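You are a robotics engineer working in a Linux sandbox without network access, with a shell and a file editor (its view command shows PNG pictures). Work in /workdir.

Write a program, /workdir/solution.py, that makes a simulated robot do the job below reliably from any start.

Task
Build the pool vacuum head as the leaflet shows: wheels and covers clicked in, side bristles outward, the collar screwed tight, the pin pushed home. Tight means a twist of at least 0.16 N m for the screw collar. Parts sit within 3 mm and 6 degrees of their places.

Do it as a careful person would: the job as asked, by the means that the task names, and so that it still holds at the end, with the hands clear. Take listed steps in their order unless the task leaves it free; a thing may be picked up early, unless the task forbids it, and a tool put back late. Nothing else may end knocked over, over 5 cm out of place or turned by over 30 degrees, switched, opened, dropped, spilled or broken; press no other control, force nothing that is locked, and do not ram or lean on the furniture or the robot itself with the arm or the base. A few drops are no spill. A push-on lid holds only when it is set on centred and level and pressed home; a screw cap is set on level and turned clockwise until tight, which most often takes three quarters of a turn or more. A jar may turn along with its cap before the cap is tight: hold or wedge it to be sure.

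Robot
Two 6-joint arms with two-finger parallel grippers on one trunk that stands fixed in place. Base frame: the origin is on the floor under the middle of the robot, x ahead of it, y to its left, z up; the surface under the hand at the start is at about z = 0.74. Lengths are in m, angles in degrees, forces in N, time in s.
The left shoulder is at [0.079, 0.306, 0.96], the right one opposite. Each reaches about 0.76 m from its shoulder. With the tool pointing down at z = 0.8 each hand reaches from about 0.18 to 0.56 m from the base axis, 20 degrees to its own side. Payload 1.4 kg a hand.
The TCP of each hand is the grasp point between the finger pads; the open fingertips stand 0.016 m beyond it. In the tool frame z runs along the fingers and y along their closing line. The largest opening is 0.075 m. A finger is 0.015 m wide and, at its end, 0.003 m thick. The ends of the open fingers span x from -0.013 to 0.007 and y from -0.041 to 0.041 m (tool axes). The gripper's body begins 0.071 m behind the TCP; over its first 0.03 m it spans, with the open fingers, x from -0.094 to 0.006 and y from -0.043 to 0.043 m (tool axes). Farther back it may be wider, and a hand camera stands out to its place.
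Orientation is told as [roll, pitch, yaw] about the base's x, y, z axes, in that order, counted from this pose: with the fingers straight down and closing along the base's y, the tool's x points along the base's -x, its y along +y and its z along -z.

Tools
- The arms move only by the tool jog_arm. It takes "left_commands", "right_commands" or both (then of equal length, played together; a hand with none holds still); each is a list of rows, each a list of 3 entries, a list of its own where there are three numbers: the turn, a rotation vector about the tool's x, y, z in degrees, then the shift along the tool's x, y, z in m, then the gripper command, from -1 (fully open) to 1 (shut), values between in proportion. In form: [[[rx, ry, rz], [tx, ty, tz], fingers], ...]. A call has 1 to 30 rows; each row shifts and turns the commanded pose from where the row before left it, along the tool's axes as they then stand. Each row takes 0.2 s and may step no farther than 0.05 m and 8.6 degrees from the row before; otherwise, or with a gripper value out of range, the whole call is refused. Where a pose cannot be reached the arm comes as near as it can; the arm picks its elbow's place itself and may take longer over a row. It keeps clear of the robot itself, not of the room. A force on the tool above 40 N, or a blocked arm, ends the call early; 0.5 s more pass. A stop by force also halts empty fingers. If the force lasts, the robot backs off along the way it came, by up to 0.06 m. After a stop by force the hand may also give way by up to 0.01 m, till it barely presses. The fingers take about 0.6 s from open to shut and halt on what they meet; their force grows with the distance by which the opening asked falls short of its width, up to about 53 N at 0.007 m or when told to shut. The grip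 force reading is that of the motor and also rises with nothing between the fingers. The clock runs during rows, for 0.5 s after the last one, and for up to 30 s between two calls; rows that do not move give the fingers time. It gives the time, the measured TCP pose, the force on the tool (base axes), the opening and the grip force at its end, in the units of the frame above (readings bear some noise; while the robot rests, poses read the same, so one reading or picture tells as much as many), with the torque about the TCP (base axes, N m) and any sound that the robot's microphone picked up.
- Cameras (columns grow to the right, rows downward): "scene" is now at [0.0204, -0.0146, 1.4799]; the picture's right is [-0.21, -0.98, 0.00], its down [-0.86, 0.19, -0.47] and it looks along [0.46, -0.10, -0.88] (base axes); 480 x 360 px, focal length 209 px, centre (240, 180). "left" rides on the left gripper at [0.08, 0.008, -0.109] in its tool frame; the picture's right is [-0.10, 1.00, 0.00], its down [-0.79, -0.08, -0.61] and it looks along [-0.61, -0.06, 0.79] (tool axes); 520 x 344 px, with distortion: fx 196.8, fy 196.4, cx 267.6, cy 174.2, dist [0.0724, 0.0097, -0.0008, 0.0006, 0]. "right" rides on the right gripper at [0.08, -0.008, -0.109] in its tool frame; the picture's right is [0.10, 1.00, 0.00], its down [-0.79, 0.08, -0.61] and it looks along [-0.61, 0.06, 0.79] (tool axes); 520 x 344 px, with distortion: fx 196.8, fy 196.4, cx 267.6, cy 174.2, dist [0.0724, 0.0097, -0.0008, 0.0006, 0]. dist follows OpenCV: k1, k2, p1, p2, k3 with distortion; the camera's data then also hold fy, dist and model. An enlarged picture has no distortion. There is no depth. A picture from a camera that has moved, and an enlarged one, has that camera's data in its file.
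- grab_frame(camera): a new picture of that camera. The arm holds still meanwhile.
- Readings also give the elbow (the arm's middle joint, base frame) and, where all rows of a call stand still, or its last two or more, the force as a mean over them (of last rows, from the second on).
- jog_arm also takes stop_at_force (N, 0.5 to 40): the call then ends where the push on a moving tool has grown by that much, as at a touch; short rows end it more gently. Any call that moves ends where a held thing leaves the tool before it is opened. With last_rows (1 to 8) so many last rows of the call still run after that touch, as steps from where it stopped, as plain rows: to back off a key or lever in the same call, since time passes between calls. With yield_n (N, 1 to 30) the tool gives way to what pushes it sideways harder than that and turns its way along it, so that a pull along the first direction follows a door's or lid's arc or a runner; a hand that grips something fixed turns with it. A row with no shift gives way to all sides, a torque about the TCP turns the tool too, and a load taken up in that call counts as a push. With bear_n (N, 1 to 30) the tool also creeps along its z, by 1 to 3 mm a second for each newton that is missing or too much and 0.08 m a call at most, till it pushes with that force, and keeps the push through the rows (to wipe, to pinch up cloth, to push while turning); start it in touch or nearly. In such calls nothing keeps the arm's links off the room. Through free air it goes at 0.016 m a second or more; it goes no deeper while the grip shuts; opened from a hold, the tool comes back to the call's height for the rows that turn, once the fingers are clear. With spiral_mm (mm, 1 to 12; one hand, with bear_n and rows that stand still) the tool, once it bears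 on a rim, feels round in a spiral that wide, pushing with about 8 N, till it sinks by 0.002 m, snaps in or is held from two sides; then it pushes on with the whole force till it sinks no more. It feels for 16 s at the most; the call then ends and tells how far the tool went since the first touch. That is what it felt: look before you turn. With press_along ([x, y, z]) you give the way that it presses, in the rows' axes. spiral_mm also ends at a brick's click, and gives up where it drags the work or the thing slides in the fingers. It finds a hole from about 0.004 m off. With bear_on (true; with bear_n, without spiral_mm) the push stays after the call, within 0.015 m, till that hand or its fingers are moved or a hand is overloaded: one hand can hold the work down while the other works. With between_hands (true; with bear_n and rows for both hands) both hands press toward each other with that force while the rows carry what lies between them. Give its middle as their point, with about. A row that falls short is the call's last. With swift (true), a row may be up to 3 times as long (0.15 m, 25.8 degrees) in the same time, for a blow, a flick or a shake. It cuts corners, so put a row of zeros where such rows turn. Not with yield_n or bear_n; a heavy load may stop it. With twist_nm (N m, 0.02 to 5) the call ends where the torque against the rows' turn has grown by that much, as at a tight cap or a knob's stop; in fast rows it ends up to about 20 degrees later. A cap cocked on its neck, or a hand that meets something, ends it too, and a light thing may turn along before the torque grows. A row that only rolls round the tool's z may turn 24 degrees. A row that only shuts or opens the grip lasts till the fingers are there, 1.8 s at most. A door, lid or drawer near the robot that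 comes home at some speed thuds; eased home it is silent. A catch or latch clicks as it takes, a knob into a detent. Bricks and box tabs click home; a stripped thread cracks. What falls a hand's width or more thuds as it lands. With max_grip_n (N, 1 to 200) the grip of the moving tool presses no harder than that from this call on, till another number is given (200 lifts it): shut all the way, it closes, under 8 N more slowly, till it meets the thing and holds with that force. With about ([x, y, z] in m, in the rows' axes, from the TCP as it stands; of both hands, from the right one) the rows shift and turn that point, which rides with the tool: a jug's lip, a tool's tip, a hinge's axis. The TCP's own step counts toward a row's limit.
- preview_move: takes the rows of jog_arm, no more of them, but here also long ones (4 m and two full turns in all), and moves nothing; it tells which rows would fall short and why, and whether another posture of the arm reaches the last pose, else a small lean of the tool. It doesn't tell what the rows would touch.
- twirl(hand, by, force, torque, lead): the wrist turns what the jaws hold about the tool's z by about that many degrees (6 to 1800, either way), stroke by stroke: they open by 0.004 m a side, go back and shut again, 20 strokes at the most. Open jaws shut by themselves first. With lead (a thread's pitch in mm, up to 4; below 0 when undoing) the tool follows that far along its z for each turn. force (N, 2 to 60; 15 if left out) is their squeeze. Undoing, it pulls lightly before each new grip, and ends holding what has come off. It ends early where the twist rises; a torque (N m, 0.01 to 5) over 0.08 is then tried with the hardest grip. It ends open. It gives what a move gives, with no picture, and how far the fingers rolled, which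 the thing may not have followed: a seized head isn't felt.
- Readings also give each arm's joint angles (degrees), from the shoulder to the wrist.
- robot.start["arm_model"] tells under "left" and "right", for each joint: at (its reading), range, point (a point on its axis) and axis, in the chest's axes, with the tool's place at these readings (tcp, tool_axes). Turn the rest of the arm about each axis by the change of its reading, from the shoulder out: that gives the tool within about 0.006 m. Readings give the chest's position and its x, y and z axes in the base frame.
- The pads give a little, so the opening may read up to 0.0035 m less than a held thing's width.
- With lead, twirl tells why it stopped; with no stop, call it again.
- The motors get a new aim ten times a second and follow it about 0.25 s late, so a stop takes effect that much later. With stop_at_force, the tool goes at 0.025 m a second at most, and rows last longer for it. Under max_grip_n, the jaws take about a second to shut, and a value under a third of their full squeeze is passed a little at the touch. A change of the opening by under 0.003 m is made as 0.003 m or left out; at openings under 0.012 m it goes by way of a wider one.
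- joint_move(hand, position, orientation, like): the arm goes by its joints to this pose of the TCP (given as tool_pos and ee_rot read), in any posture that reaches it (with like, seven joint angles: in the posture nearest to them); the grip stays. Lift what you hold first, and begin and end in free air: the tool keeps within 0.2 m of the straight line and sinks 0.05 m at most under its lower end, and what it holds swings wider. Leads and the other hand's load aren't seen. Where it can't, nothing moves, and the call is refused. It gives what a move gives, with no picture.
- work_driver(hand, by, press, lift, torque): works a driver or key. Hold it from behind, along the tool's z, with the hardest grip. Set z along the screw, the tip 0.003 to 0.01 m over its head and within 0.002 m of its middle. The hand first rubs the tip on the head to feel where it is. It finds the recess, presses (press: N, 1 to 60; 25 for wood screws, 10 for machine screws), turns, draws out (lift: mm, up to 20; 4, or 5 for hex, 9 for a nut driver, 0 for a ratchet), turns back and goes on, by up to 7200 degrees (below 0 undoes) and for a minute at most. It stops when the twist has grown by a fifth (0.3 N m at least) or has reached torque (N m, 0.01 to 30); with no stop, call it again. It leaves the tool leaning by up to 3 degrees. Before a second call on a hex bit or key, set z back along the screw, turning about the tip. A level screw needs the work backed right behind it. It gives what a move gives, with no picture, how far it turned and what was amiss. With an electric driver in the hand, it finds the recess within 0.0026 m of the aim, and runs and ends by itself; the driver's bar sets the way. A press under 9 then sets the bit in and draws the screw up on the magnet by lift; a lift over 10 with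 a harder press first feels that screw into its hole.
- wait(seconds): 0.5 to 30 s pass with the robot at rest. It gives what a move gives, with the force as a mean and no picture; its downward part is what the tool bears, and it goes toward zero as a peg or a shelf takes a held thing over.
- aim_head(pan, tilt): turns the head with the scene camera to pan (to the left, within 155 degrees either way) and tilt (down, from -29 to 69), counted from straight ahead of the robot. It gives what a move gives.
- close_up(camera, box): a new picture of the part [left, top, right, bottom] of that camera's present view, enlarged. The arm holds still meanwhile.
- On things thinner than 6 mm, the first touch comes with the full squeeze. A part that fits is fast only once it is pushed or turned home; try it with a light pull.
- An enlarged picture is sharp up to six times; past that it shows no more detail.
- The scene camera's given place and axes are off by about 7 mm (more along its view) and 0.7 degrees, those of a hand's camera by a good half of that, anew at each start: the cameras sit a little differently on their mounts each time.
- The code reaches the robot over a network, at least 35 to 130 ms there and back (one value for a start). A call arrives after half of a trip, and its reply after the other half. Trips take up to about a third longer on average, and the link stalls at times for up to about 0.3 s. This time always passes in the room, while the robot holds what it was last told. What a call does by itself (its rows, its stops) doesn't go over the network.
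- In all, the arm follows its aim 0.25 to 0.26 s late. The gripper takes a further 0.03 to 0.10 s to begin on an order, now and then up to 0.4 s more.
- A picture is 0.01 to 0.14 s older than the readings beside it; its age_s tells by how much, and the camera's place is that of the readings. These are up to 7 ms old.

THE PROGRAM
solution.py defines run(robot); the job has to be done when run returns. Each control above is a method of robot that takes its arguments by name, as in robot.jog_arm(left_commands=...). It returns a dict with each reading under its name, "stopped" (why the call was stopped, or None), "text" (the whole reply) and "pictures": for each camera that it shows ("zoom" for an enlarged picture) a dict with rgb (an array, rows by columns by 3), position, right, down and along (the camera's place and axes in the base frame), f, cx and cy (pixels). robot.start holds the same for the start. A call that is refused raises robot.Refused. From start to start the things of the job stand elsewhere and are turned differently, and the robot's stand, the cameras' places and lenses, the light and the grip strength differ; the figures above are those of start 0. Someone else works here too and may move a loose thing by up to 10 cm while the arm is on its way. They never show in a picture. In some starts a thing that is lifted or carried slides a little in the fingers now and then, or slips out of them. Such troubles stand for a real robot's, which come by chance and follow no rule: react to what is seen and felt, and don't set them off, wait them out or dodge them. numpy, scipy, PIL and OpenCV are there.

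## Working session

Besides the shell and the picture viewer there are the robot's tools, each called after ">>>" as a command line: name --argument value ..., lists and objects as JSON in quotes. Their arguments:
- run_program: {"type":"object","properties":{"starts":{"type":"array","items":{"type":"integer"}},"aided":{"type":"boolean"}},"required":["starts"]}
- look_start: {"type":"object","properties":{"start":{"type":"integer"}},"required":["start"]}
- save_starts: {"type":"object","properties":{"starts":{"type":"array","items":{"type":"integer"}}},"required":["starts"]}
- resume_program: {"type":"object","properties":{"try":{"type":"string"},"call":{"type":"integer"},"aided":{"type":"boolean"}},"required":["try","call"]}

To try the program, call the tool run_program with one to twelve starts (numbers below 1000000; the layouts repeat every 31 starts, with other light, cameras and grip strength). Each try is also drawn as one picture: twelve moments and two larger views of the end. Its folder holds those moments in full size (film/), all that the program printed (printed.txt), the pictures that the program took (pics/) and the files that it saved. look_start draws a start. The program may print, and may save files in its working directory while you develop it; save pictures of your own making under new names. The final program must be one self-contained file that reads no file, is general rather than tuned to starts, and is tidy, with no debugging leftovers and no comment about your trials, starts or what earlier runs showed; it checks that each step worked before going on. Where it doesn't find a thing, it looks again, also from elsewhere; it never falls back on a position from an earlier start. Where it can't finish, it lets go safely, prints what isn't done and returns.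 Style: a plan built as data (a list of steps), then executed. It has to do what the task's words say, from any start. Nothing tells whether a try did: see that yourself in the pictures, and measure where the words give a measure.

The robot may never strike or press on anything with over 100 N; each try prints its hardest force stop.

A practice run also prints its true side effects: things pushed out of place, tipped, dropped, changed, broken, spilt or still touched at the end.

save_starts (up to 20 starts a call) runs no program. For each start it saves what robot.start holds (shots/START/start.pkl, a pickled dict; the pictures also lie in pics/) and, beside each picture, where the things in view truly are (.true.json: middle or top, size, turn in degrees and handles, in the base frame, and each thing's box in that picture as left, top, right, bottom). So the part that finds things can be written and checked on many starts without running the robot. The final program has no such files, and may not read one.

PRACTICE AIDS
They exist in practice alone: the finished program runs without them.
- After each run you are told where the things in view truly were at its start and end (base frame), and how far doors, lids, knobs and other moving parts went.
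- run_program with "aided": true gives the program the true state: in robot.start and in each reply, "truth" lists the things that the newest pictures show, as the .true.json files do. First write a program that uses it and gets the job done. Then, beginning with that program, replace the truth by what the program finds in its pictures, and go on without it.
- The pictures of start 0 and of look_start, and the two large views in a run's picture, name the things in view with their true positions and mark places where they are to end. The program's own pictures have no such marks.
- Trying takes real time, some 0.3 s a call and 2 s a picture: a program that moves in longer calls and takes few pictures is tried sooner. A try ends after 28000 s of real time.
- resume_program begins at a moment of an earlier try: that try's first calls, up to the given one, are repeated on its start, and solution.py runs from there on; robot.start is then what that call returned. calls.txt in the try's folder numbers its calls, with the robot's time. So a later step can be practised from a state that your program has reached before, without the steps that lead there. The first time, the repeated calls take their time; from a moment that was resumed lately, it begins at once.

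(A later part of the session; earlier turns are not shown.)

```bash
cd /workdir && cat src/a_geometry.py src/b_models.py
```

```text
from contextlib import suppress
from dataclasses import dataclass, replace
from functools import lru_cache

import cv2
import numpy as np
from scipy.optimize import least_squares
from scipy.spatial import ConvexHull
from scipy.spatial.transform import Rotation
from scipy.special import ndtr

MM = 1e-3
DEG = np.pi / 180
TABLE = 0.74
UP = np.array([0.0, 0.0, 1.0])
DOWN = np.diag([-1.0, 1.0, -1.0])


# ---------------------------------------------------------------- geometry

def rot(v):
    """The rotation matrix of a rotation vector."""
    a = np.sqrt(v[0] ** 2 + v[1] ** 2 + v[2] ** 2) + 1e-12
    K = np.array([[0, -v[2], v[1]], [v[2], 0, -v[0]], [-v[1], v[0], 0]]) / a
    return np.eye(3) + np.sin(a) * K + (1 - np.cos(a)) * K @ K


def rx(a):
    return rot((a, 0, 0))


def ry(a):
    return rot((0, a, 0))


def rz(a):
    return rot((0, 0, a))


def rotvec(R):
    return Rotation.from_matrix(R).as_rotvec()


def angle(R):
    return np.arccos(np.clip((np.trace(R) - 1) / 2, -1, 1))


def turn_onto(a, b):
    """The least rotation that takes direction a to direction b."""
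    v = np.cross(a, b)
    return rot(unit(v) * np.arctan2(norm(v), np.dot(a, b)))


def norm(v):
    return float(np.linalg.norm(v))


def unit(v):
    return np.asarray(v) / (norm(v) + 1e-12)


def pose(p=(0, 0, 0), R=None):
    T = np.eye(4)
    T[:3, 3] = p
    if R is not None:
        T[:3, :3] = R
    return T


def inv(T):
    return pose(-T[:3, :3].T @ T[:3, 3], T[:3, :3].T)


def shifted(T, d):
    return pose(T[:3, 3] + d, T[:3, :3])


def turned(T, R):
    """The pose T turned about its own origin by R, given in the outer frame."""
    return pose(T[:3, 3], R @ T[:3, :3])


def apply(T, P):
    return P @ T[:3, :3].T + T[:3, 3]


def offset(A, B):
    """Shift and turn, in the outer frame, that take pose A to pose B."""
    return np.r_[B[:3, 3] - A[:3, 3], rotvec(B[:3, :3] @ A[:3, :3].T)]


def moved(T, x):
    return pose(T[:3, 3] + x[:3], rot(x[3:]) @ T[:3, :3])


def circle(n, start=0.0):
    a = (np.arange(n) + start) * 2 * np.pi / n
    return np.c_[np.cos(a), np.sin(a)]


def grid(*axes):
    return np.stack(np.meshgrid(*axes, indexing='ij'), -1).reshape(-1, len(axes))


AXES = {'z': np.eye(3), 'x': np.eye(3)[[2, 0, 1]], 'y': np.eye(3)[[1, 2, 0]]}


class Shape:
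    """Convex solids, which hide what is behind them, and the edges that a picture shows. Built in mm."""

    def __init__(self):
        self.corners, self.planes, self.lines, self.rims, self.barrels = [], [], [], [], []

    def solid(self, points):
        points = np.array(points, float) * MM
        planes = ConvexHull(points).equations
        self.corners.append(points)
        self.planes.append(planes[np.unique(planes.round(6), axis=0, return_index=True)[1]].astype(np.float32))

    def path(self, points):
        points = np.array(points, float) * MM
        self.lines += zip(points, points[1:])

    def loop(self, points):
        self.path([*points, points[0]])

    def prism(self, outline, axis, lo, hi, edges=True):
        a, b = (np.array([[u, v, w] for u, v in outline], float) @ AXES[axis].T for w in (lo, hi))
        self.solid(np.r_[a, b])
        if edges:
            self.loop(a)
            self.loop(b)
            self.lines += zip(a * MM, b * MM)

    def box(self, x, y, z, edges=True):
        self.prism([(x[0], y[0]), (x[1], y[0]), (x[1], y[1]), (x[0], y[1])], 'z', *z, edges)

    def rim(self, r, height, axis='z', at=(0, 0)):
        self.rims.append((AXES[axis], np.array([*at, height]) * MM, r * MM))

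    def drum(self, r, lo, hi, axis='z', at=(0, 0), rims=(0, 1), bore=0):
        """A cylinder, or a tube where a bore is given."""
        ring = circle(16)
        if bore:
            for a, b in zip(ring, np.roll(ring, 1, 0)):
                self.prism(np.array([a * r, b * r, b * bore * 1.02, a * bore * 1.02]) + at, axis, lo, hi, False)
        else:
            self.prism(ring * r + at, axis, lo, hi, False)
        for i in rims:
            self.rim(r, (lo, hi)[i], axis, at)
        self.barrels.append((AXES[axis], np.array(at) * MM, r * MM, lo * MM, hi * MM))

    def samples(self, eye, gap):
        """Points on the edges and on the outlines of round sides as seen from eye, and their tangents."""
        lines, points, tangents = list(self.lines), [], []
        for A, at, r, lo, hi in self.barrels:
            e = (eye @ A)[:2] - at
            for side in (-1, 1):
                a = np.arctan2(e[1], e[0]) + side * np.arccos(r / max(norm(e), r * 1.001))
                c = at + r * np.array([np.cos(a), np.sin(a)])
                lines.append((A @ [*c, lo], A @ [*c, hi]))
        a, b = np.array(lines).transpose(1, 0, 2)
        length = np.linalg.norm(b - a, axis=1)
        n = np.floor(length / gap + 0.37).astype(int)
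        i = np.repeat(np.arange(len(n)), n)
        t = (np.arange(n.sum()) - np.repeat(np.cumsum(n) - n, n) + 0.5) / n[i]
        points.append(a[i] + t[:, None] * (b - a)[i])
        tangents.append((b - a)[i] / length[i, None])
        for A, centre, r in self.rims:
            c = circle(max(6, int(2 * np.pi * r / gap)), 0.3)
            points.append((centre + r * c @ np.eye(3)[:2]) @ A.T)
            tangents.append(c @ [[0, 1, 0], [-1, 0, 0]] @ A.T)
        return np.vstack(points), np.vstack(tangents)

    def hides(self, P, eye, grow=-0.12 * MM):
        """Which of the points P a solid, grown by so much, hides from eye."""
        if not len(P) or not self.planes:
            return np.zeros(len(P), bool)
        E = np.vstack(self.planes) - np.float32([0, 0, 0, grow])
        first = np.cumsum([0] + [len(e) for e in self.planes[:-1]])
        a = E[:, :3] @ P.T.astype(np.float32) + E[:, 3:]
        b = (E[:, :3] @ eye.astype(np.float32) + E[:, 3])[:, None]
        t = a / np.where(a == b, np.float32(1e-9), a - b)
        enter = np.maximum.reduceat(np.where(a > 0, np.where(b > 0, 9, t), 0), first)
        leave = np.minimum.reduceat(np.where(b > 0, t, 1), first)
        return (enter < leave).any(0)


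# ---------------------------------------------------------------- the things, in mm

PLATE = 16 * MM
SIGNS = (-1, 1)
CORNERS = [(1, 1), (1, -1), (-1, 1), (-1, -1)]


def oblong(x, y, half_x, half_y, z):
    return [(x + a * half_x, y + b * half_y, z) for a, b in ((-1, -1), (1, -1), (1, 1), (-1, 1))]


def wall(shape, axis, inner, side, span, thick, high, bevel):
    """A wall along an axis, from `inner` outward to that side, with a lead-in on its inner top edge."""
    outer = inner + side * thick
    section = [(inner, 0), (outer, 0), (outer, high), (inner + side * bevel, high), (inner, high - 1.5 * bevel)]
    shape.prism(section if axis == 'x' else [(v, u) for u, v in section], axis, *span)


def plate_shape():
    s = Shape()
    s.loop(oblong(0, 0, 75, 180, 0))
    s.box((-75, 75), (-180, 180), (-5.6, 0), False)
    for a, b in CORNERS:
        s.loop(oblong(36 * a, 134 * b, 21.5, 8.5, 0))
    return s


def deck_shape():
    s = plate_shape()
    s.loop(oblong(0, 0, 75, 180, -5.6))
    for a, b in CORNERS:
        x, slot, frame = 36 * a, 134 * b, 77 * b
        for c in SIGNS:
            wall(s, 'x', slot + 17.2 * c, c, (x - 8.05, x + 8.05), 4.25, 10.6, 1.6)
            for d in SIGNS:
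                wall(s, 'y', x + 3.8 * d, d, (slot + 8.9 * c, slot + 17.4 * c), 4.25, 10.6, 1.6)
            wall(s, 'x', frame + 27.4 * c, c, (x - 18.7, x + 18.7), 3.3, 5, 1.3)
            wall(s, 'y', x + 15.4 * c, c, (frame - 27.4, frame + 27.4), 3.3, 5, 1.3)
    for c in SIGNS:
        s.box((-22, 22), (169 * c - 1.95, 169 * c + 1.95), (0, 17.2))
        s.box((54 + 11.67 * c, 54 + 14.17 * c), (-12.3, 12.3), (0, 15.6))
        s.rim(4.4, 5.9 * c, 'y', (34.2, 54))
    s.box((43.2, 64.8), (-5.9, 5.9), (0, 43.85))
    s.box((48.4, 59.6), (18.7, 22.25), (0, 39.65))
    s.drum(21.85, 0, 16, rims=(0,))
    s.drum(22.1, 16, 29.7, rims=(1,))
    s.drum(21.85, 29.7, 32.6, rims=(1,))
    s.drum(16.45, 32.6, 45.5)
    s.prism(circle(16) * 15.3, 'z', 45.5, 47.1, False)
    s.rim(15.3, 47.1)
    s.rim(13.3, 47.1)
    return s


def wheel_shape():
    s = Shape()
    s.drum(20, -5.85, 5.85, 'y')
    s.prism(circle(16) * 18.8, 'y', -7.06, 7.06, False)
    s.drum(3.5, -17.4, 17.4, 'y')
    for c in SIGNS:
        s.rim(15.9, 7.06 * c, 'y')
        s.rim(18.8, 7.06 * c, 'y')
    return s


def block_shape(x, y, z):
    s = Shape()
    s.box((-x, x), (-y, y), (-z, z))
    return s


def weight_shape():
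    s = block_shape(14.8, 26.8, 8.45)
    for c in SIGNS:
        s.path([(4.8 * c, -10, 8.45), (4.8 * c, 10, 8.45)])
    return s


def brush_shape():
    s = block_shape(28.5, 8.33, 11.84)
    s.box((-25.55, 25.55), (8.33, 21.2), (-8.5, 1.5))
    return s


def ring_shape():
    s = Shape()
    s.drum(21.5, -1.8, 1.8, bore=16.93)
    for c in SIGNS:
        s.rim(16.93, 1.8 * c)
    return s


def swivel_shape():
    s = Shape()
    s.drum(21.3, -29, -27)
    s.drum(19.2, -27, 27, rims=(0,))
    s.prism(circle(16) * 18.3, 'z', 27, 29, False)
    s.rim(18.3, 29)
    s.rim(15.9, 29)
    return s


def collar_shape():
    s = Shape()
    s.drum(27.5, -11.9, 11.9)
    s.rim(19.9, 11.9)
    return s


def fork_shape():
    s = Shape()
    s.drum(14, -8.5, 62)
    s.rim(11.3, 62)
    s.box((-10.8, 10.8), (-12.3, 12.3), (-16.7, -8.5))
    for c in SIGNS:
        s.box((-10.8, 10.8), (6.5 * c, 12.3 * c), (-62, -16.7))
        s.rim(4.35, 12.3 * c, 'y', (-27.7, 0))
    return s


def pin_shape():
    s = block_shape(7.8, 9.7, 7.8)
    s.drum(3.95, 9.7, 38, 'y')
    s.prism(circle(16) * 2.4, 'y', 38, 39.5, False)
    s.rim(2.4, 39.5, 'y')
    return s


def stand_shape():
    s = Shape()
    s.box((-27, 27), (-27, 27), (0, 3))
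    s.box((-30, 30), (-9, 9), (3, 14))
    return s


def tray_shape():
    s = Shape()
    s.box((-135, 135), (-26, 26), (0, 3))
    for x in (-100, -33, 33, 100):
        s.box((x - 19, x + 19), (-11, 11), (3, 9))
    return s


def finger_shape(opening):
    """The fingers in the tool frame: their solids, and their outline as the hand's camera sees it."""
    s = Shape()
    knuckle = [(8.2, 0, -12.3), (8.2, 7.4, -12.3), (-29, 0, -12.3), (-29, 4, -12.3)]
    for c in SIGNS:
        def placed(points):
            return [(x, c * (opening / MM / 2 + thick), z) for x, thick, z in points]
        s.solid(placed([(7, 0, 16), (7.8, 2.6, 15.7), (-3.5, 0, 16), (-3.5, 2.6, 15.7), *knuckle]))
        s.solid(placed([(8.5, 22, -47.6), (8.5, 1, -66), (8.5, 22, -66), (-60, 2, -47), (-60, 12, -66), *knuckle]))
        s.path(placed([(-45.4, 2.1, -30), (-16.1, 0.1, 1.7), (-3.45, 0.1, 15.9), (7, 0.1, 16), (7.8, 2.58, 15.7),
                       (8.2, 7.42, -12.3), (8.5, 22, -47.6)]))
    return s


def hand_shape(opening):
    s = finger_shape(opening)
    s.box((-94, 8), (-47, 47), (-135, -66), False)
    return s


def spins(axis, degrees):
    return [rot(np.eye(3)['xyz'.index(axis)] * a * DEG) for a in degrees]


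def seat(x, y, z, yaw=0):
    return pose(np.array([x, y, z]) * MM, rz(yaw * DEG))


@dataclass
class Pinch:
    """A way to hold a part: the fingertips' place and the tool's axes in the part's frame."""
    tool: np.ndarray
    width: float
    cost: float
    fits: bool


def pinches(at, width, headings, leans=range(-30, 51, 10), cost=0.0, fits=True, frame=np.eye(3)):
    """Holds from above at that point, closing along the y of each heading; `fits` if they serve at the seat."""
    return [Pinch(pose(np.array(at) * MM, frame @ rz(h * DEG) @ ry(-a * DEG) @ DOWN) @ pose(-FINGERTIPS),
                  width * MM, cost, fits) for h in headings for a in leans]


@dataclass(eq=False)
class Kind:
    name: str
    shape: Shape
    tone: str
    period: int                                         # yaw after which it looks the same; 0 if round
    plain: float                                        # the rating at which a picture plainly shows it
    pinches: list = ()
    seats: list = ()                                    # its places in the deck's frame
    gates: tuple = ()                                   # narrows: mm before the seat, and the play to either side
    nose: float = 0                                     # mm from its origin to what leads through the gates
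    pushes: tuple = (6,)                                # N with which it is pushed home, in turn
    clicks: bool = False
    squeeze: float = 50
    same: list = (np.eye(3),)                           # turns that leave it as it is
    either: list = None                                 # those of them that the hand may have at the seat
    rests: list = (np.eye(3),)                          # the ways it can lie
    inward: tuple = (0, 0, -1)
    floor: float = 0.0                                  # the height of what it lies on at first
    short: float = 0                                    # mm before the seat at which it is let go
    weight: float = 0.2
    aim: float = 1.5                                    # mm by which the fingers may miss their place on it
    farther: float = 0                                  # mm by which its rounded edges make it look farther away
    proud: float = 2.5                                  # mm by which it may stand before its seat when let go
    zoom: float = 2.2

    def top(self, T):
        return apply(T, np.vstack(self.shape.corners))[:, 2].max()

    def bottom(self, T):
        return apply(T, np.vstack(self.shape.corners))[:, 2].min()

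    def lying(self, R, x, y, floor=None):
        floor = self.floor if floor is None else floor
        return pose((x, y, TABLE + floor - (np.vstack(self.shape.corners) @ R[2]).min()), R)

    def settled(self, T):
        """The pose T, tilted to the nearest of the ways to lie."""
        up = T[2, :3]
        rests = [S @ R[2] for R in self.rests for S in self.same]
        return turned(T, turn_onto(T[:3, :3] @ max(rests, key=lambda rest: rest @ up), UP))

    def like(self, T, other):
        """Of the poses that look the same as T, the one turned most like the other."""
        twins = HALF if self.period == 180 and len(self.same) == 1 else self.same
        return pose(T[:3, 3], min((T[:3, :3] @ S for S in twins), key=lambda R: angle(R.T @ other[:3, :3])))

    def guesses(self, x, y, step=15):
        return [self.lying(rz(a * DEG) @ R, x, y) for i, R in enumerate(self.rests)
                for a in range(0, 360 if i else max(1, self.period), step)]


FINGERTIPS = np.array([1.5, 0, 11]) * MM
ROUND, HALF = spins('z', range(0, 360, 15)), spins('z', (0, 180))

DECK = Kind('deck', deck_shape(), 'blue', 360, 1.3, floor=PLATE - 5.6 * MM)
DECK_PLATE = plate_shape()
TRAY = Kind('tray', tray_shape(), 'card', 180, 1.3)
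STAND = Kind('stand', stand_shape(), 'card', 180, 1.1)
WHEEL = Kind('wheel', wheel_shape(), 'white', 180, 0.95,
             pinches((0, 0, 15), 14.1, [0]) + pinches((0, 0, 0), 40, [90], range(-90, 91, 10), 1, False),
             [seat(36 * a, 134 * b, 4.3) for a, b in CORNERS], [(26.3, 4, 1.8), (16.5, 4, 1.4), (10, 1.9, 1.4)],
             pushes=(10, 20), clicks=True, same=[S @ H for S in spins('y', range(0, 360, 15)) for H in HALF],
             either=HALF, rests=[np.eye(3), rx(56 * DEG)], farther=-1.2)
WEIGHT = Kind('weight', weight_shape(), 'grey', 180, 1.35,
              pinches((0, 0, 5.5), 29.6, [90]) + pinches((0, 0, 5.5), 53.6, [0], cost=1),
              [seat(36 * a, 77 * b, 8.45) for a, b in CORNERS], [(5, 1.4, 1.4)], 8.45, weight=2.2, same=HALF,
              farther=-1, proud=1.2)
COVER = Kind('cover', block_shape(18.4, 30.5, 7.5), 'yellow', 180, 1.5,
             pinches((0, 0, 3.5), 36.8, [90]) + pinches((0, 0, 3.5), 61, [0], cost=1.5),
             [seat(36 * a, 77 * b, 12.5) for a, b in CORNERS], [(11.9, 0.55, 0.55)], 7.5, pushes=(10, 20), clicks=True,
             squeeze=40, same=HALF, farther=1.3)
BRUSH = Kind('brush', brush_shape(), 'dark', 360, 1.45,
             pinches((0, 0, 4), 57, [90, 270]) + pinches((0, 0, 9.5), 16.7, [0, 180], cost=0.7),
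             [seat(0, 169, 11.84), seat(0, -169, 11.84, 180)], [(20, 0.6, 1.2)], 11.84, pushes=(10, 18), farther=-1)
RING = Kind('ring', ring_shape(), 'red', 0, 1.4,
            pinches((0, 0, 3), 43, [0], range(-20, 41, 10)) + pinches((0, 0, 4.8), 43, [0], range(-10, 11, 10), 2),
            [seat(0, 0, 36)], [(12.9, 1.3, 1.3)], 1.8, pushes=(), squeeze=10, same=ROUND, short=2, aim=0.8, proud=4,
            floor=14 * MM)
SWIVEL = Kind('swivel', swivel_shape(), 'white', 0, 0.95, pinches((0, 0, 12), 38.4, [0]),
              [seat(0, 0, 67.8)], [(8.4, 1.3, 1.3)], 29, squeeze=30, same=ROUND)
COLLAR = Kind('collar', collar_shape(), 'dark', 0, 1.45, pinches((0, 0, 3), 55, [0], range(-10, 41, 10)),
              [seat(0, 0, 35.2)], [(73.5, 3, 3), (50, 1.4, 1.4)], pushes=(4,), squeeze=30, same=ROUND, short=8, proud=11)
FORK = Kind('fork', fork_shape(), 'white', 180, 0.85,       # from ahead, the swivel would hide its seat
            pinches((0, 0, 30), 28, (45, 135)) + pinches((0, 0, 30), 28, (60, 120), cost=0.4)
            + pinches((0, 0, 30), 28, (75, 90, 105), cost=1.2) + pinches((0, 0, 30), 28, (-25, 0, 25), fits=False),
            [seat(54, 0, 62)], [(44, 2, 0.6), (15.6, 0.85, 2)], 62, same=HALF, zoom=2.0)
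PIN = Kind('pin', pin_shape(), 'orange', 360, 1.4,          # the more the hand leans, the less the pin's tip shows
           [pinches((0, -3, 2), 15.6, [90], [lean], 0.25 * (lean - 33))[0] for lean in (33, 36, 39, 42)]
           + pinches((0, 0, 2), 15.6, [90, 270], fits=False),
           [seat(54, -21.8, 34.2)], [(29, 1.5, 1.5)], 39.5, inward=(0, 1, 0), short=12, proud=21, zoom=2.6)
PARTS = [WHEEL, WEIGHT, COVER, BRUSH, RING, SWIVEL, COLLAR, FORK, PIN]
```

```bash
cd /workdir && cat src/c_vision.py
```

```text
# ---------------------------------------------------------------- pictures

def ramp(v, lo, hi):
    return np.clip((v - lo) / (hi - lo), 0, 1)


def given_pose(shot):
    axes = np.array([shot['right'], shot['down'], shot['along']]).T
    return pose(shot['position'], Rotation.from_matrix(axes).as_matrix())


class Picture:
    """A picture without distortion, taken from pose T, of things about `distance` away."""

    def __init__(self, shot, T, distance):
        self.rgb, self.f, self.T, self.distance = shot['rgb'], shot['f'], T, distance
        self.centre = np.array([shot['cx'], shot['cy']]) - 0.5
        self.size = np.array(self.rgb.shape[1::-1])
        self.image = cv2.GaussianBlur(self.rgb.astype(np.float32), (0, 0), 0.7)
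        self.maps = {}

    def pixels(self, C):
        return C[..., :2] / np.maximum(C[..., 2:], 1e-3) * self.f + self.centre

    def project(self, P):
        return self.pixels(apply(inv(self.T), P))

    def rays(self, u):
        return np.concatenate([(u - self.centre) / self.f, np.ones_like(u[..., :1])], -1) @ self.T[:3, :3].T

    def on_plane(self, u, point, normal=UP):
        rays = self.rays(u)
        return self.T[:3, 3] + rays * (np.dot(point - self.T[:3, 3], normal) / (rays @ normal))[..., None]

    def ground(self, z):
        """For every pixel, the point at that height which it shows; far away where it looks over it."""
        rays = self.rays(np.dstack(np.meshgrid(*(np.arange(n, dtype=float) for n in self.size))))
        return self.T[:3, 3] + rays * ((z - self.T[2, 3]) / np.minimum(rays[..., 2:], -0.01))

    def scale(self, point):
        """Pixels to the metre at that point."""
        return self.f / max(0.08, self.T[:3, 2] @ (point - self.T[:3, 3]))

    def grain(self):
        """Two maps that tell the direction of edges: cosine and sine of twice its angle, faded where there is none."""
        if 'grain' not in self.maps:
            soft = cv2.GaussianBlur(np.sqrt(self.image + 4) * 16, (0, 0), 0.9)
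            gx, gy = cv2.Sobel(soft, -1, 1, 0) / 8, cv2.Sobel(soft, -1, 0, 1) / 8
            xx, yy, xy = (gx * gx).sum(2), (gy * gy).sum(2), (gx * gy).sum(2)
            self.maps['grain'] = (xx - yy) / (xx + yy + 30), 2 * xy / (xx + yy + 30)
        return self.maps['grain']

    def tone(self, name):
        """How well each pixel has the named colour (0 to 1), taking the table around it as a neutral grey."""
        if name not in self.maps:
            if 'relative' not in self.maps:
                small = cv2.resize(self.rgb, None, fx=0.125, fy=0.125, interpolation=cv2.INTER_AREA)
                plain = (np.ptp(small, axis=2) < 0.22 * small.max(2)) & (small.max(2) > 70)
                small[~plain] = np.median(small[plain], 0) if plain.any() else 150
                ground = cv2.medianBlur(small, min(99, int(0.008 * self.f / self.distance) * 2 + 1))
                ground = cv2.resize(cv2.blur(ground.astype(np.float32), (3, 3)), tuple(self.size))
                r, g, b = cv2.split(np.log(self.image + 10) - np.log(ground + 10))
                self.maps['relative'] = g, r - g, g - b
            self.maps[name] = TONES[name](*self.maps['relative']).astype(np.float32)
        return self.maps[name]

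    def cover(self, shape, T):
        """The pixels that the shape's solids cover."""
        mask = np.zeros(self.rgb.shape[:2], np.uint8)
        for corners in shape.corners:
            u = np.clip(self.project(apply(T, corners)), -4000, 4000)
            cv2.fillConvexPoly(mask, cv2.convexHull(np.round(u * 16).astype(np.int32)), 1, shift=4)
        return mask


def neutral(red, yellow):
    return ramp(np.hypot(red, yellow), 0.35, 0.2)


TONES = {
    'blue': lambda light, red, yellow: ramp(-red - yellow, 0.35, 0.7),
    'yellow': lambda light, red, yellow: ramp(yellow - red, 0.3, 0.55) * ramp(red, 0.6, 0.45),
    'orange': lambda light, red, yellow: ramp(red, 0.38, 0.55) * ramp(yellow - 0.5 * red, -0.1, 0.1),
    'red': lambda light, red, yellow: ramp(red, 0.5, 0.8) * ramp(yellow - 0.5 * red, 0.1, -0.1),
    'card': lambda light, red, yellow: ramp(red + yellow, 0.3, 0.5) * ramp(red, 0.6, 0.45) * ramp(yellow, 1.0, 0.8),
    'white': lambda light, red, yellow: ramp(light, 0.03, 0.25) * neutral(red, yellow),
    'grey': lambda light, red, yellow: ramp(-red - yellow, 0.025, 0.065) * neutral(red, yellow) * ramp(light, -1.4, -1),
    'dark': lambda light, red, yellow: ramp(-light - 2 * yellow, 0.3, 0.7) * ramp(red, 0.5, 0.3),
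}


def visible(shape, T, pic, others=(), gap=5):
    """Edge points of the shape at T that the picture shows, gap pixels apart: points, pixels and normals there."""
    eye, M = apply(inv(T), pic.T[:3, 3]), inv(pic.T) @ T
    P, tangent = shape.samples(eye, gap / pic.scale(T[:3, 3]))
    C = apply(M, P)
    u = pic.pixels(C)
    i = np.flatnonzero((C[:, 2] > 0.02) & (u > 3).all(1) & (u < pic.size - 4).all(1))
    for other, at in others:
        i = i[~other.hides(apply(inv(at) @ T, P[i]), apply(inv(at), pic.T[:3, 3]), 0.6 * MM)]
    i = i[~shape.hides(P[i], eye)]
    t = (pic.pixels(C[i] + 1e-4 * tangent[i] @ M[:3, :3].T) - u[i]) * C[i, 2:] / (1e-4 * pic.f)
    length = np.linalg.norm(t, axis=1)
    keep = length > 0.2
    return P[i[keep]], u[i[keep]], t[keep, ::-1] * [-1, 1] / length[keep, None]


def read(image, u):
    return image[tuple(np.clip(np.round(u).astype(int), 0, np.array(image.shape[1::-1]) - 1).T[::-1])]


def window_sum(image, u, weights, reach):
    """For every shift within reach, the weighted sum of the image at the shifted pixels u."""
    if not len(u):
        return np.zeros((2 * reach + 1, 2 * reach + 1), np.float32)
    u = np.round(u).astype(int)
    lo, hi = u.min(0), u.max(0) + 1
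    kernel = np.zeros((hi - lo)[::-1], np.float32)
    np.add.at(kernel, tuple((u - lo).T[::-1]), weights)
    patch = cv2.warpAffine(image, np.float32([[1, 0, reach - lo[0]], [0, 1, reach - lo[1]]]),
                           tuple(hi - lo + 2 * reach), flags=cv2.INTER_NEAREST)
    return cv2.matchTemplate(patch, kernel, cv2.TM_CCORR)


def likeness(shape, tone, T, pic, others=(), reach=0):
    """For every shift within reach: how well the shape's edges, and the colour step at its outline, suit the picture."""
    _, u, n = visible(shape, T, pic, others, 3)
    if len(u) < 8:
        return np.zeros((2, 2 * reach + 1, 2 * reach + 1))
    cos, sin = pic.grain()
    edges = (window_sum(cos, u, n[:, 0] ** 2 - n[:, 1] ** 2, reach) + window_sum(sin, u, 2 * n[:, 0] * n[:, 1], reach))
    mask = pic.cover(shape, T)
    inward = read(mask, u + 2 * n).astype(np.float32) - read(mask, u - 2 * n)
    colour = window_sum(pic.tone(tone), np.r_[u + 2 * n, u - 2 * n], np.r_[inward, -inward], reach)
    return np.array([edges / len(u), colour / max(8, abs(inward).sum())])


def search(shape, tone, guesses, pic, others, reach, normal=UP):
    """Slides each guessed pose by up to reach (m) in the plane of that normal; gives (score, pose), best first."""
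    found = []
    for T in guesses:
        pixels = int(np.ceil(reach * pic.scale(T[:3, 3])))
        fall = np.linspace(-1, 1, 2 * pixels + 1) ** 2
        score = likeness(shape, tone, T, pic, others, pixels).sum(0) - 0.04 * (fall + fall[:, None])
        shift = np.array(np.unravel_index(score.argmax(), score.shape)[::-1]) - pixels
        seen = visible(shape, T, pic, (), 12)[0]
        middle = apply(T, seen.mean(0)) if len(seen) else T[:3, 3]
        found.append((score.max(), shifted(T, pic.on_plane(pic.project(middle) + shift, middle, normal) - middle)))
    return sorted(found, key=lambda f: -f[0])


def edge_marks(image, u, n, reach):
    """The strongest steps of colour along the normals n: their offsets in pixels and their strengths."""
    along = np.arange(-reach - 2, reach + 3, dtype=np.float32)
    steps = []
    for side in (-1.5, 0, 1.5):
        xy = ((u + side * n[:, ::-1] * [1, -1])[:, None] + along[:, None] * n[:, None]).astype(np.float32)
        v = cv2.remap(image, xy, None, cv2.INTER_LINEAR, borderMode=cv2.BORDER_REPLICATE).reshape(*xy.shape[:2], -1)
        steps.append((v[:, 2:] - v[:, :-2]) * 4 / np.sqrt(v.mean(1, keepdims=True) + 4))
    m = np.linalg.norm(sum(steps) / 3, axis=2) - 0.5 * np.linalg.norm(steps[0] - steps[2], axis=2)
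    a, b, c = m[:, :-2], m[:, 1:-1], m[:, 2:]
    peak = np.where((b > a) & (b >= c) & (b > 1.6), b, 0)
    place = along[2:-2] + np.clip(0.5 * (a - c) / np.minimum(a - 2 * b + c, -1e-6), -0.5, 0.5)
    best = np.argsort(-peak * np.exp(-0.5 * (along[2:-2] / reach) ** 2), axis=1)[:, :4]
    return np.take_along_axis(place, best, 1), np.take_along_axis(peak, best, 1)


def choose_marks(residual, strength, sigma):
    """For each edge point the mark that suits it best: its residual and its weight."""
    weight = strength / (strength + 5) * np.exp(-0.5 * (residual / sigma) ** 2)
    best = weight.argmax(1)[:, None]
    return np.take_along_axis(residual, best, 1)[:, 0], np.take_along_axis(weight, best, 1)[:, 0]


def slopes(pic, T, P, n):
    """The pixels of the shape's points P, and how a shift and a turn of the shape move them along their normals."""
    arms = P @ T[:3, :3].T
    C = apply(inv(pic.T), arms + T[:3, 3])
    g = np.c_[n, -(n * C[:, :2]).sum(1) / C[:, 2]] * (pic.f / C[:, 2:]) @ pic.T[:3, :3].T
    return pic.pixels(C), np.c_[g, np.cross(arms, g)]


def belief(shift, turn, R=np.eye(3)):
    """The information matrix of a pose that is known to so many mm and degrees along and about the axes R."""
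    A = np.kron(np.eye(2), R)
    return A @ np.diag(np.r_[np.ones(3) * shift * MM, np.ones(3) * turn * DEG] ** -2) @ A.T


class Outline:
    """The edges of a shape that some pictures show from about the pose T; with a tone, its silhouette in that tone."""

    def __init__(self, shape, T, pics, others=(), tone=None, gap=5):
        self.views = []
        for pic in pics:
            P, u, n = visible(shape, T, pic, others, gap)
            if tone and len(P):
                mask = pic.cover(shape, T)
                outer = read(mask, u + 2 * n) != read(mask, u - 2 * n)
                P, n = P[outer], n[outer]
            if len(P):
                self.views.append((pic, pic.tone(tone) * 80 + 20 if tone else pic.image, P, n))

    def best(self, starts, info, step, margin, prior=None):
        """The best fit from these starts, and from hops of `step` mm as long as they better it by the margin."""
        best = (starts[0], -1.0)
        for _ in range(5):
            found = max((self.fit(T, info, (3, 1.5, 0.8), prior) for T in starts), key=lambda f: f[1])
            if found[1] < best[1] + margin:
                break
            best, starts = found, [shifted(found[0], d * step * MM) for d in np.r_[np.eye(3), -np.eye(3)]]
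        return best

    def fit(self, T, info, reaches, prior=None):
        """Moves the shape till its edges lie on those of the pictures, which are sought within the reaches (mm)
        in turn. Gives the pose and how well it fits (0 to 1)."""
        prior, quality = T if prior is None else prior, 0.0
        for reach in reaches if self.views else ():
            marks = []
            for pic, image, P, n in self.views:
                u, pixels = pic.project(apply(T, P)), max(2, round(reach * MM * pic.scale(apply(T, P.mean(0)))))
                marks.append((pic, P, u, n, pixels, *edge_marks(image, u, n, pixels)))
            for share in np.geomspace(0.6, 0.25, 5):
                H, b, weights = info.copy(), info @ offset(T, prior), []
                for pic, P, u, n, pixels, place, strength in marks:
                    now, J = slopes(pic, T, P, n)
                    sigma = max(0.7, share * pixels)
                    residual, weight = choose_marks(place - ((now - u) * n).sum(1)[:, None], strength, sigma)
                    k = weight / (2 * sigma) ** 2
                    H += (J.T * k) @ J
                    b += J.T @ (k * residual)
                    weights.append(weight)
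                T = moved(T, np.linalg.solve(H, b))
            quality = np.concatenate(weights).sum() / max(30, sum(map(len, weights)))
        return T, float(quality)


def fit(shape, T, pics, info, others=(), reaches=(3, 1.2, 0.5), prior=None, tone=None):
    """Fits the shape to the pictures, or to a tone in them; what it shows of itself is found anew halfway."""
    prior, half = T if prior is None else prior, (len(reaches) + 1) // 2
    for part in filter(None, (reaches[:half], reaches[half:])):
        T, quality = Outline(shape, T, pics, others, tone).fit(T, info, part, prior)
    return T, quality


def measure(shape, T, pics, info, others, prior=None):
    """Fits the shape to the pictures from about T, taking care not to settle on a neighbouring edge."""
    prior = T if prior is None else prior
    T = Outline(shape, T, pics, others).best([T], info, 2.5, 0.04, prior)[0]
    return fit(shape, T, pics, info, others, (1.2, 0.6), prior)


def blobs(pic, kind, free, count):
    """The pixels in the free part of the picture at which patches of the kind's tone stand out most."""
    size = (0.05 if kind is DECK else 0.008) * pic.f / pic.distance
    tone = pic.tone(kind.tone) + (0.7 * pic.tone('dark') if kind.tone == 'white' else 0)
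    tone = cv2.medianBlur(tone, 5)
    if kind is not DECK:
        tone = cv2.morphologyEx(tone, cv2.MORPH_TOPHAT, np.ones((int(9 * size),) * 2))
    tone = cv2.GaussianBlur(tone * free, (0, 0), size)
    rows, columns = np.nonzero((tone > 0.1) & (tone == cv2.dilate(tone, np.ones((int(size * 2) * 2 + 1,) * 2))))
    peaks = []
    for u in np.c_[columns, rows][np.argsort(-tone[rows, columns])].astype(float):
        if len(peaks) < count and all(norm(u - other) > 2.5 * size for other in peaks):
            peaks.append(u)
    return peaks


def rating(kind, T, quality, pic, others):
    """How plainly the picture shows the thing at T: by the fit, the edges, the outline's colour and the inside's."""
    edges, outline = likeness(kind.shape, kind.tone, T, pic, others).ravel()
    inside = pic.cover(kind.shape, T)
    return float(quality + edges + 0.5 * outline + 0.5 * cv2.mean(pic.tone(kind.tone), inside)[0])


def match(kind, guesses, pic, others, reach, tries=3):
    """The best poses of a thing that lies within reach of one of the guesses: (rating, pose), best first."""
    found = []
    for _, T in search(kind.shape, kind.tone, guesses, pic, others, reach)[:tries]:
        T, quality = fit(kind.shape, T, [pic], belief((6, 6, 2), (1, 1, 10)), others, (5, 3, 2))
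        found.append((rating(kind, T, quality, pic, others), T))
    return sorted(found, key=lambda f: -f[0])


def share_seen(shape, T, pic, others):
    """The share of the shape's edges that neither other things nor the picture's border cut off."""
    eye = apply(inv(T), pic.T[:3, 3])
    points = shape.samples(eye, 4 / pic.scale(T[:3, 3]))[0]
    return len(visible(shape, T, pic, others, 4)[0]) / max(1, (~shape.hides(points, eye)).sum())


def mosaic(robot):
    """The scene camera's view of the table, enlarged piece by piece and matched in brightness."""
    robot.aim_head(pan=0, tilt=60)
    whole = robot.grab_frame(camera='scene')['pictures']['scene']['rgb'].astype(np.float32)
    height, width = whole.shape[0] // 4, whole.shape[1] // 4
    shots, tiles = [], []
    for top, left in grid(np.arange(2) * height + whole.shape[0] * 5 // 18, np.arange(4) * width).tolist():
        shots.append(robot.close_up(camera='scene', box=[left, top, left + width, top + height])['pictures']['zoom'])
        small = cv2.resize(shots[-1]['rgb'], (width, height), interpolation=cv2.INTER_AREA)
        gain = np.median((whole[top:top + height, left:left + width] + 5) / (small + 5.0), (0, 1))
        tiles.append(np.clip(shots[-1]['rgb'] * gain, 0, 255).astype(np.uint8))
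    shot = dict(shots[0], rgb=np.vstack([np.hstack(tiles[:4]), np.hstack(tiles[4:])]))
    return Picture(shot, given_pose(shot), (shot['position'][2] - TABLE) * 1.15)
```

```bash
cd /workdir && cat src/d_arm.py
```

```text
# ---------------------------------------------------------------- the arms

JOINTS = [0, 1, 3, 4, 5, 6]
STIFFNESS = np.array([80.0, 80, 80, 10, 10, 10])
MIDDLE = np.array([30, 35, 80, 60, 90, 0]) * DEG
PARKED = np.array([-105, 0, 105, 70, 90, 0]) * DEG
PLAY = 0.18 * DEG                                       # of the turntable, to either side
STRAIGHTEST = 15 * DEG                                  # that the elbow is let be
WIDEST = 75 * MM


class Trouble(Exception):
    """Something did not go as it should; the step may be tried again."""


class Lost(Trouble):
    """A thing is not where it should be, on the table or in the hand."""


class Halted(Trouble):
    """The robot ended a move early."""


class Chain:
    """An arm's joints: a turntable, three hinges in one plane and a wrist whose two axes cross."""

    def __init__(self, model, chest):
        q = np.radians(model['at'])[JOINTS]
        points, axes = np.array(model['point'])[JOINTS] + chest, np.array(model['axis'])[JOINTS]
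        self.limits = np.radians(model['range'])[JOINTS].T
        self.mirror = -np.sign(axes[0, 2])
        self.root = np.array([*points[0, :2], points[1, 2]])
        wrist = points[4] + axes[4] * (axes[4] @ (points[5] - points[4]))
        links = np.diff([self.root, *points[1:4], wrist], axis=0) @ rz(-self.mirror * q[0])[:, ::2]
        self.stub, self.lengths = links[0, 0], np.hypot(*links[1:].T)
        self.bend = np.arctan2(*links[2]) - q[1] - q[2]
        self.tcp = np.array(model['tool_axes']) @ (np.array(model['tcp']) + chest - wrist)

    def spans(self, q, longer=0):
        """The three links as vectors in the arm's plane."""
        a = np.cumsum(q[1:4]) + [0, self.bend, 0]
        return np.array([np.sin(a), 0 * a, np.cos(a)]).T * (self.lengths + longer)[:, None]

    def levers(self, q):
        """How far out from each hinge the hand's weight hangs."""
        out = self.spans(q)[:, 0] * [1, 1, 1.7]
        return np.r_[0, np.cumsum(out[::-1])[::-1], 0, 0]

    def frames(self, q, longer=0):
        A = rz(-self.mirror * q[0])
        points = self.root + np.cumsum([[self.stub, 0, 0], *self.spans(q, longer)], axis=0) @ A.T
        B = A @ ry(q[1:4].sum() - np.pi)
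        return points, A, B, B @ rx(self.mirror * (q[4] - np.pi / 2))

    def fk(self, q, longer=0):
        points, _, _, C = self.frames(q, longer)
        R = C @ rz(self.mirror * q[5]) @ DOWN
        return pose(points[3] + R @ self.tcp, R)

    def jacobian(self, q, at=np.zeros(3)):
        """How the joints shift a point of the tool's frame, and turn the tool."""
        points, A, B, C = self.frames(q)
        axes = np.array([-self.mirror * UP, A[:, 1], A[:, 1], A[:, 1], self.mirror * B[:, 0], self.mirror * C[:, 2]])
        return np.hstack([np.cross(axes, apply(self.fk(q), at) - [self.root, *points, points[3]]), axes]).T

    def ik(self, T, bent=0.0):
        """Joint angles for one pose or many. A pose that is too far out for an elbow that stays so much bent is
        drawn in, and the elbow's angle then tells by how much it falls short."""
        x, y, z = np.moveaxis(T[..., :3, 3] - T[..., :3, :3] @ self.tcp - self.root, -1, 0)
        heading, M = np.arctan2(y, x), np.moveaxis(T[..., :3, :3] @ DOWN, (-1, -2), (1, 0))
        out, across = np.cos(heading) * M[0] + np.sin(heading) * M[1], np.cos(heading) * M[1] - np.sin(heading) * M[0]
        pitch = np.arctan2(out[2], M[2, 2]) + np.pi
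        a, b, c = self.lengths
        r, z = np.hypot(x, y) - self.stub - c * np.sin(pitch), z - c * np.cos(pitch)
        short = np.maximum(0, r - np.sqrt(np.maximum(0, a * a + b * b + 2 * a * b * np.cos(bent) - z * z)))
        r = r - short
        elbow = np.arccos(np.clip((r * r + z * z - a * a - b * b) / (2 * a * b), -1, 1))
        shoulder = np.arctan2(r, z) - np.arctan2(b * np.sin(elbow), a + b * np.cos(elbow))
        return np.stack([-self.mirror * heading, shoulder, elbow - self.bend - 10 * short,
                         pitch - shoulder - elbow + self.bend,
                         np.pi / 2 - self.mirror * np.arcsin(np.clip(across[2], -1, 1)),
                         self.mirror * np.arctan2(across[0], across[1])], -1)

    def bounds(self):
        low, high = self.limits[0] + 2 * DEG, self.limits[1] - 2 * DEG
        low[2], low[4], high[4] = max(low[2], STRAIGHTEST - self.bend), max(low[4], 25 * DEG), min(high[4], 155 * DEG)
        return low, high

    def leeway(self, q):
        """How far the tightest joint is from its end."""
        low, high = self.bounds()
        return np.minimum(q - low, high - q).min(-1)


class Calibration:
    """Where the tool truly is for given joint readings, learnt from views of the deck."""
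    SPREAD = np.repeat([3 * DEG, 0.02, 0.04, 4 * MM, 10 * MM, 1.5 * DEG, 4 * MM, 1.5 * DEG, 0.08 * DEG],
                       [6, 6, 6, 3, 3, 3, 3, 3, 1])

    def __init__(self, chain):
        self.chain, self.views = chain, []
        self.use(np.zeros(len(self.SPREAD)))

    def use(self, values):
        self.values, e = values, values * self.SPREAD
        self.zero, self.scale, self.sag = e[:18].reshape(3, 6)
        self.longer = e[18:21]
        self.base = pose(self.chain.root + e[21:24], rot(e[24:27])) @ pose(-self.chain.root)
        self.tool = pose(e[27:30], rot(e[30:33]))
        self.play = (e[33] - PLAY) * np.eye(6)[0]

    def pose(self, q, strain=0):
        q = q + self.zero + self.scale * (q - MIDDLE) + self.play * strain + self.sag * self.chain.levers(q)
        return self.base @ self.chain.fk(q, self.longer) @ self.tool

    def rough_joints(self, T):
        q = self.chain.ik(inv(self.base) @ T @ inv(self.tool), STRAIGHTEST)
        return q - self.zero - self.scale * (q - MIDDLE) - self.sag * self.chain.levers(MIDDLE)

    def joints(self, T, strain=0):
        """The readings at which the tool is at T, or as near as the arm gets."""
        wanted = self.rough_joints(T)
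        q = np.clip(wanted, *self.chain.bounds())
        for _ in range(4):
            q = np.clip(q + wanted - self.rough_joints(self.pose(q, strain)), *self.chain.bounds())
        return q

    def learn(self, q, strain, T):
        def misfit(values):
            self.use(values)
            misses = [offset(self.pose(q, strain), T) for q, strain, T in self.views]
            return np.r_[(misses / np.repeat([0.6 * MM, 0.17 * DEG], 3)).ravel(), values]
        self.views.append((q, strain, T))
        self.use(least_squares(misfit, self.values, loss='soft_l1', f_scale=2.5, max_nfev=12, ftol=1e-3).x)


class Friction:
    """How far each joint's command must lead for it to come to rest at a place, learnt from every move."""
    YIELD = np.array([0.75, 0.75, 0.75, 0.36, 0.36, 0.36])
    STICKING = np.array([0.3, 0.9, 0.5, 0.45, 0.45, 0.3]) * DEG

    def __init__(self):
        self.terms = np.array([[0] * 6, [0.45, 1.9, 0.9, 1.3, 1.1, 1.0], [0] * 6, [0, 3, 1.5, 0, 0, 0]]).T * DEG
        self.spread = np.tile(np.diag(np.array([0.6, 0.4, 1.5, 1.5]) * DEG) ** 2, (6, 1, 1))
        self.sticking = np.array([self.STICKING] * 2)

    @staticmethod
    def features(way, levers):
        out = levers - [0, 0.4, 0.25, 0, 0, 0]
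        return np.array([np.ones(6), way, out, way * out]).T

    def lead(self, way, levers):
        return (self.terms * self.features(way, levers)).sum(1)

    def learn(self, way, levers, lead):
        self.spread += np.diag(np.array([0.03, 0.02, 0.02, 0.02]) * DEG) ** 2
        for j, x in enumerate(self.features(way, levers)):
            if way[j]:
                gain = self.spread[j] @ x / (x @ self.spread[j] @ x + (0.1 * DEG) ** 2)
                self.terms[j] += gain * np.clip(lead[j] - self.terms[j] @ x, -1.5 * DEG, 1.5 * DEG)
                self.spread[j] -= np.outer(gain, x @ self.spread[j])

    def kick(self, turns):
        """How far beyond its lead a command must go, for one row, to turn each joint by so much."""
        return np.sign(turns) * np.where(turns > 0, *self.sticking) + turns / self.YIELD

    def learn_kick(self, turns, got):
        short = np.clip(np.sign(turns) * (turns - got) / self.YIELD, -DEG, DEG)
        self.sticking += 0.25 * short * [turns > 0, turns < 0]
        self.sticking = np.clip(self.sticking, self.STICKING - 0.8 * DEG, self.STICKING + 0.8 * DEG)


class Arm:
    def __init__(self, robot, side):
        self.robot, self.side = robot, side
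        self.chain = Chain(robot.start['arm_model'][side], np.array(robot.start['chest position']))
        self.calibration, self.friction = Calibration(self.chain), Friction()
        self.lens = robot.start['pictures'][side]
        self.sounds, self.fingers, self.load = '', -1.0, 0.0
        self.q, self.strain = np.zeros(6), 0.0          # strain: at which side of its play the turntable is
        self.take(robot.start)
        self.aim = self.q
        self.mount = inv(self.chain.fk(self.q)) @ given_pose(self.lens)

    def take(self, reply):
        position, turn, self.opening = (reply[f'{self.side}_{key}'] for key in ('tool_pos', 'ee_rot', 'gripper_width'))
        q = self.chain.ik(pose(position, Rotation.from_euler('xyz', turn, degrees=True).as_matrix() @ DOWN))
        self.q, self.strain, self.reply = q, np.clip(self.strain + (q - self.q)[0] / PLAY, -1, 1), reply
        self.listen(reply)
        dev_reply(self, reply)  # DEV

    def listen(self, reply):
        self.sounds += str(reply.get('heard') or '')
        if reply.get('heard'): note('HEARD', reply['heard'])  # DEV

    @property
    def T(self):
        return self.calibration.pose(self.q, self.strain)

    def picture(self, around=None, zoom=2.2):
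        """The camera's whole view, or the part around a point, enlarged."""
        camera, size = self.T @ self.mount, np.array(self.lens['rgb'].shape[1::-1])
        box, distance = [2, 0, size[0] - 2, size[1]], (camera[2, 3] - TABLE) / max(0.6, -camera[2, 2])
        if around is not None:
            point = apply(inv(camera), around)
            u = point[:2] / max(0.05, point[2])
            u = u * (1 + self.lens['dist'][0] * (u @ u)) * self.lens['f'] + [self.lens['cx'], self.lens['cy']]
            corner = np.clip(u - size / zoom / 2, 0, size - size / zoom)
            box = np.r_[corner, corner + size / zoom]
        reply = self.robot.close_up(camera=self.side, box=[int(v) for v in box])
        self.listen(reply)
        return Picture(reply['pictures']['zoom'], camera, distance)

    def send(self, aims, **options):
        """Commands these joint angles, one a row."""
        rows, A = [], self.chain.fk(self.aim)
        for self.aim in np.clip(aims, self.chain.limits[0] + 0.005, self.chain.limits[1] - 0.005):
            B = self.chain.fk(self.aim)
            turn, shift = rotvec(A[:3, :3].T @ B[:3, :3]), (B - A)[:3, 3] @ A[:3, :3]
            n = int(max(norm(turn) / (8.4 * DEG), norm(shift) / 0.049)) + 1
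            rows += [[list(turn / n / DEG), list(shift @ rot(turn * i / n) / n), self.fingers] for i in range(n)]
            A = B
        for i in range(0, len(rows), 30):
            self.take(self.robot.jog_arm(**{f'{self.side}_commands': rows[i:i + 30]}, **options))
            reason = self.reply['stopped'] or next((key for key in self.reply if 'out of reach' in key), None)
            if reason:
                self.aim = self.q + self.lead(np.zeros(6), self.q)
                self.resume()
                raise Halted(reason)

    def sag(self, q):
        return self.chain.jacobian(q)[2] * self.load / STIFFNESS

    def lead(self, way, q):
        return self.friction.lead(way, self.chain.levers(q)) + self.sag(q)

    def follow(self, path, pace=4 * DEG, moving=None, learn=True, **options):
        """Goes through these joint angles, comes to rest at the last and slackens, so that no joint creeps on.
        Joints that hardly move are left alone."""
        path = np.vstack([self.q, path])
        along = np.r_[0, np.cumsum(abs(np.diff(path, axis=0)).max(1) + 1e-9)]
        left = np.cumsum(np.r_[0, np.minimum(pace, np.array([0.5, 1.2, 2.3]) * DEG), [pace] * int(along[-1] / pace)])
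        stops = np.r_[0, along[-1] - left[left < along[-1]][::-1]]
        Q = np.array([np.interp(stops, along, joint) for joint in path.T]).T
        way, ways = np.zeros(6), []
        for i in range(len(Q) - 1):
            ahead = Q[min(i + 3, len(Q) - 1)] - Q[i]
            way = np.where(abs(ahead) > 0.15 * DEG, np.sign(ahead), np.where(way, way, np.sign(Q[-1] - Q[i])))
            ways.append(way)
        moving = np.ptp(Q, axis=0) > 0.3 * DEG if moving is None else moving
        aims = [Q[0] + self.lead(0.8 * ways[0], Q[0])] + [q + self.lead(way, q) for q, way in zip(Q[1:], ways)]
        slack = np.where(moving, Q[-1], self.q) + self.lead(np.zeros(6), Q[-1])
        self.send([*np.where(moving, aims + aims[-1:] * 2, self.aim), slack], **options)
        way = way * (moving & (way * (self.q - Q[max(0, len(Q) - 5)]) > 0.7 * DEG) & learn)
        dev_move(self, path, way, aims[-1])  # DEV
        self.friction.learn(way, self.chain.levers(self.q), aims[-1] - self.q - self.sag(self.q))

    def line(self, T, pace=3 * DEG, learn=True):
        """Moves the tool straight to T."""
        start = self.T
        step = offset(start, T)
        n = int(max(norm(step[:3]) / 0.015, norm(step[3:]) / (5 * DEG))) + 1
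        turns = self.calibration.joints(T, self.strain) - self.q
        moving = abs(turns) > 0.3 * DEG
        strain = np.sign(turns[0]) if moving[0] else self.strain
        path = [self.calibration.joints(moved(start, step * i / n), strain) for i in range(1, n + 1)]
        self.follow(np.where(moving, path, self.q), pace, moving, learn)

    def corrections(self, T, at, joints):
        """The turns of these joints that bring a point of the tool to its place in T; with the last joint, the
        tool's heading too. Also how fast each joint moves the point."""
        now, rows = self.T, [0, 1, 2, 5][:len(joints)]
        lever = np.array([1, 1, 1, 0.04, 0.04, 0.04])
        J = (self.chain.jacobian(self.q, at) * lever[:, None])[rows]
        miss = (np.r_[apply(T, at) - apply(now, at), offset(now, T)[3:]] * lever)[rows]
        turns = np.zeros(6)
        turns[joints] = np.linalg.lstsq(J[:, joints], miss, rcond=0.02)[0]
        return turns, np.linalg.norm(J, axis=0)

    def nudge(self, turns):
        """Turns joints by small angles. A steady pull would make them jump, so they get a short kick."""
        if turns[:3].any():
            turns = turns * (np.arange(6) < 3)
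        far = abs(turns) > np.array([0.3, 1.1, 1.1, 1.1, 1.1, 1.1]) * DEG
        if far.any():
            return self.follow(self.q + turns * far, 1.2 * DEG, far, learn=False)
        start = self.q
        slack, kick = (start + self.lead(way, start) for way in (np.zeros(6), np.sign(turns)))
        self.send([slack, kick + self.friction.kick(turns), slack, slack])
        self.friction.learn_kick(turns, self.q - start)
        dev_kick(self, turns, start)  # DEV

    def trim(self, T, at, tolerance, joints=(1, 3, 4, 5), later=0):
        """Brings a point of the tool to its place in T, but for some turns that are left for later."""
        for _ in range(12):
            turns, levers = self.corrections(T, at, list(joints))
            off = abs(turns - later) * levers > tolerance
            if not off.any():
                break
            self.nudge((turns - later) * off)
        note('trim', _, (turns - later) * levers * 1e3)  # DEV

    def press(self, force, at, beyond=np.zeros(3), rows=6):
        """Pushes with that force (base axes) at a point of the tool, having gone on by `beyond`."""
        J = self.chain.jacobian(self.q, at)
        goal = self.q + np.linalg.solve(J, np.r_[beyond, 0, 0, 0])
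        torque = J[:3].T @ force
        way = np.clip(torque / STIFFNESS / (2 * DEG), -1, 1) * [1, 1, 1, 0, 0, 0]
        self.send([*np.linspace(self.aim, goal + torque / STIFFNESS + self.lead(way, goal), rows + 1)[1:]])

    def stir(self, force, sideways, at):
        """Pushes with that force, while a second one circles round it and grows to the size of those two."""
        circling = np.tile(circle(7), (4, 1)) * np.linspace(0.4, 1, 28)[:, None]
        torques = (force + circling @ sideways) @ self.chain.jacobian(self.q, at)[:3]
        self.send(self.q + torques / STIFFNESS + self.lead(np.zeros(6), self.q))

    def resists(self, way):
        """Whether the last joint, turned that way, stays put under a twist of about 0.3 N m."""
        start, last = self.q, np.arange(6) == 5
        self.send([start + self.lead(way * last, start) + way * last * a * DEG for a in (0.9, 1.8, 2.6, 2.6, 2.6)])
        note('resists', (self.q - start) / DEG, np.round(self.reply[self.side + '_moment'], 2).tolist())  # DEV
        return way * (self.q - start)[5] < 0.9 * DEG

    def relax(self, rows=3):
        self.send(np.linspace(self.aim, self.q + self.lead(np.zeros(6), self.q), rows + 1)[1:])

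    def rise(self, height):
        self.line(shifted(self.T, UP * height), learn=False)

    def prepare(self, width):
        """Has the fingers open that wide during the next move."""
        self.fingers = float(np.clip(1 - 2 * width / WIDEST, -1, 1))

    def open(self, width):
        self.prepare(width)
        self.send([self.aim] * 3)

    def shut(self, squeeze):
        self.fingers = 1.0
        self.send([self.aim] * 5, max_grip_n=squeeze)

    def resume(self):
        """Gives the robot the commanded pose anew, as rows only tell it changes."""
        T = self.chain.fk(self.aim)
        turn = Rotation.from_matrix(T[:3, :3] @ DOWN).as_euler('xyz', degrees=True)
        with suppress(self.robot.Refused):
            self.take(self.robot.joint_move(hand=self.side, position=list(T[:3, 3]), orientation=list(turn),
                                            like=list(np.insert(self.aim / DEG, 2, 0))))
```

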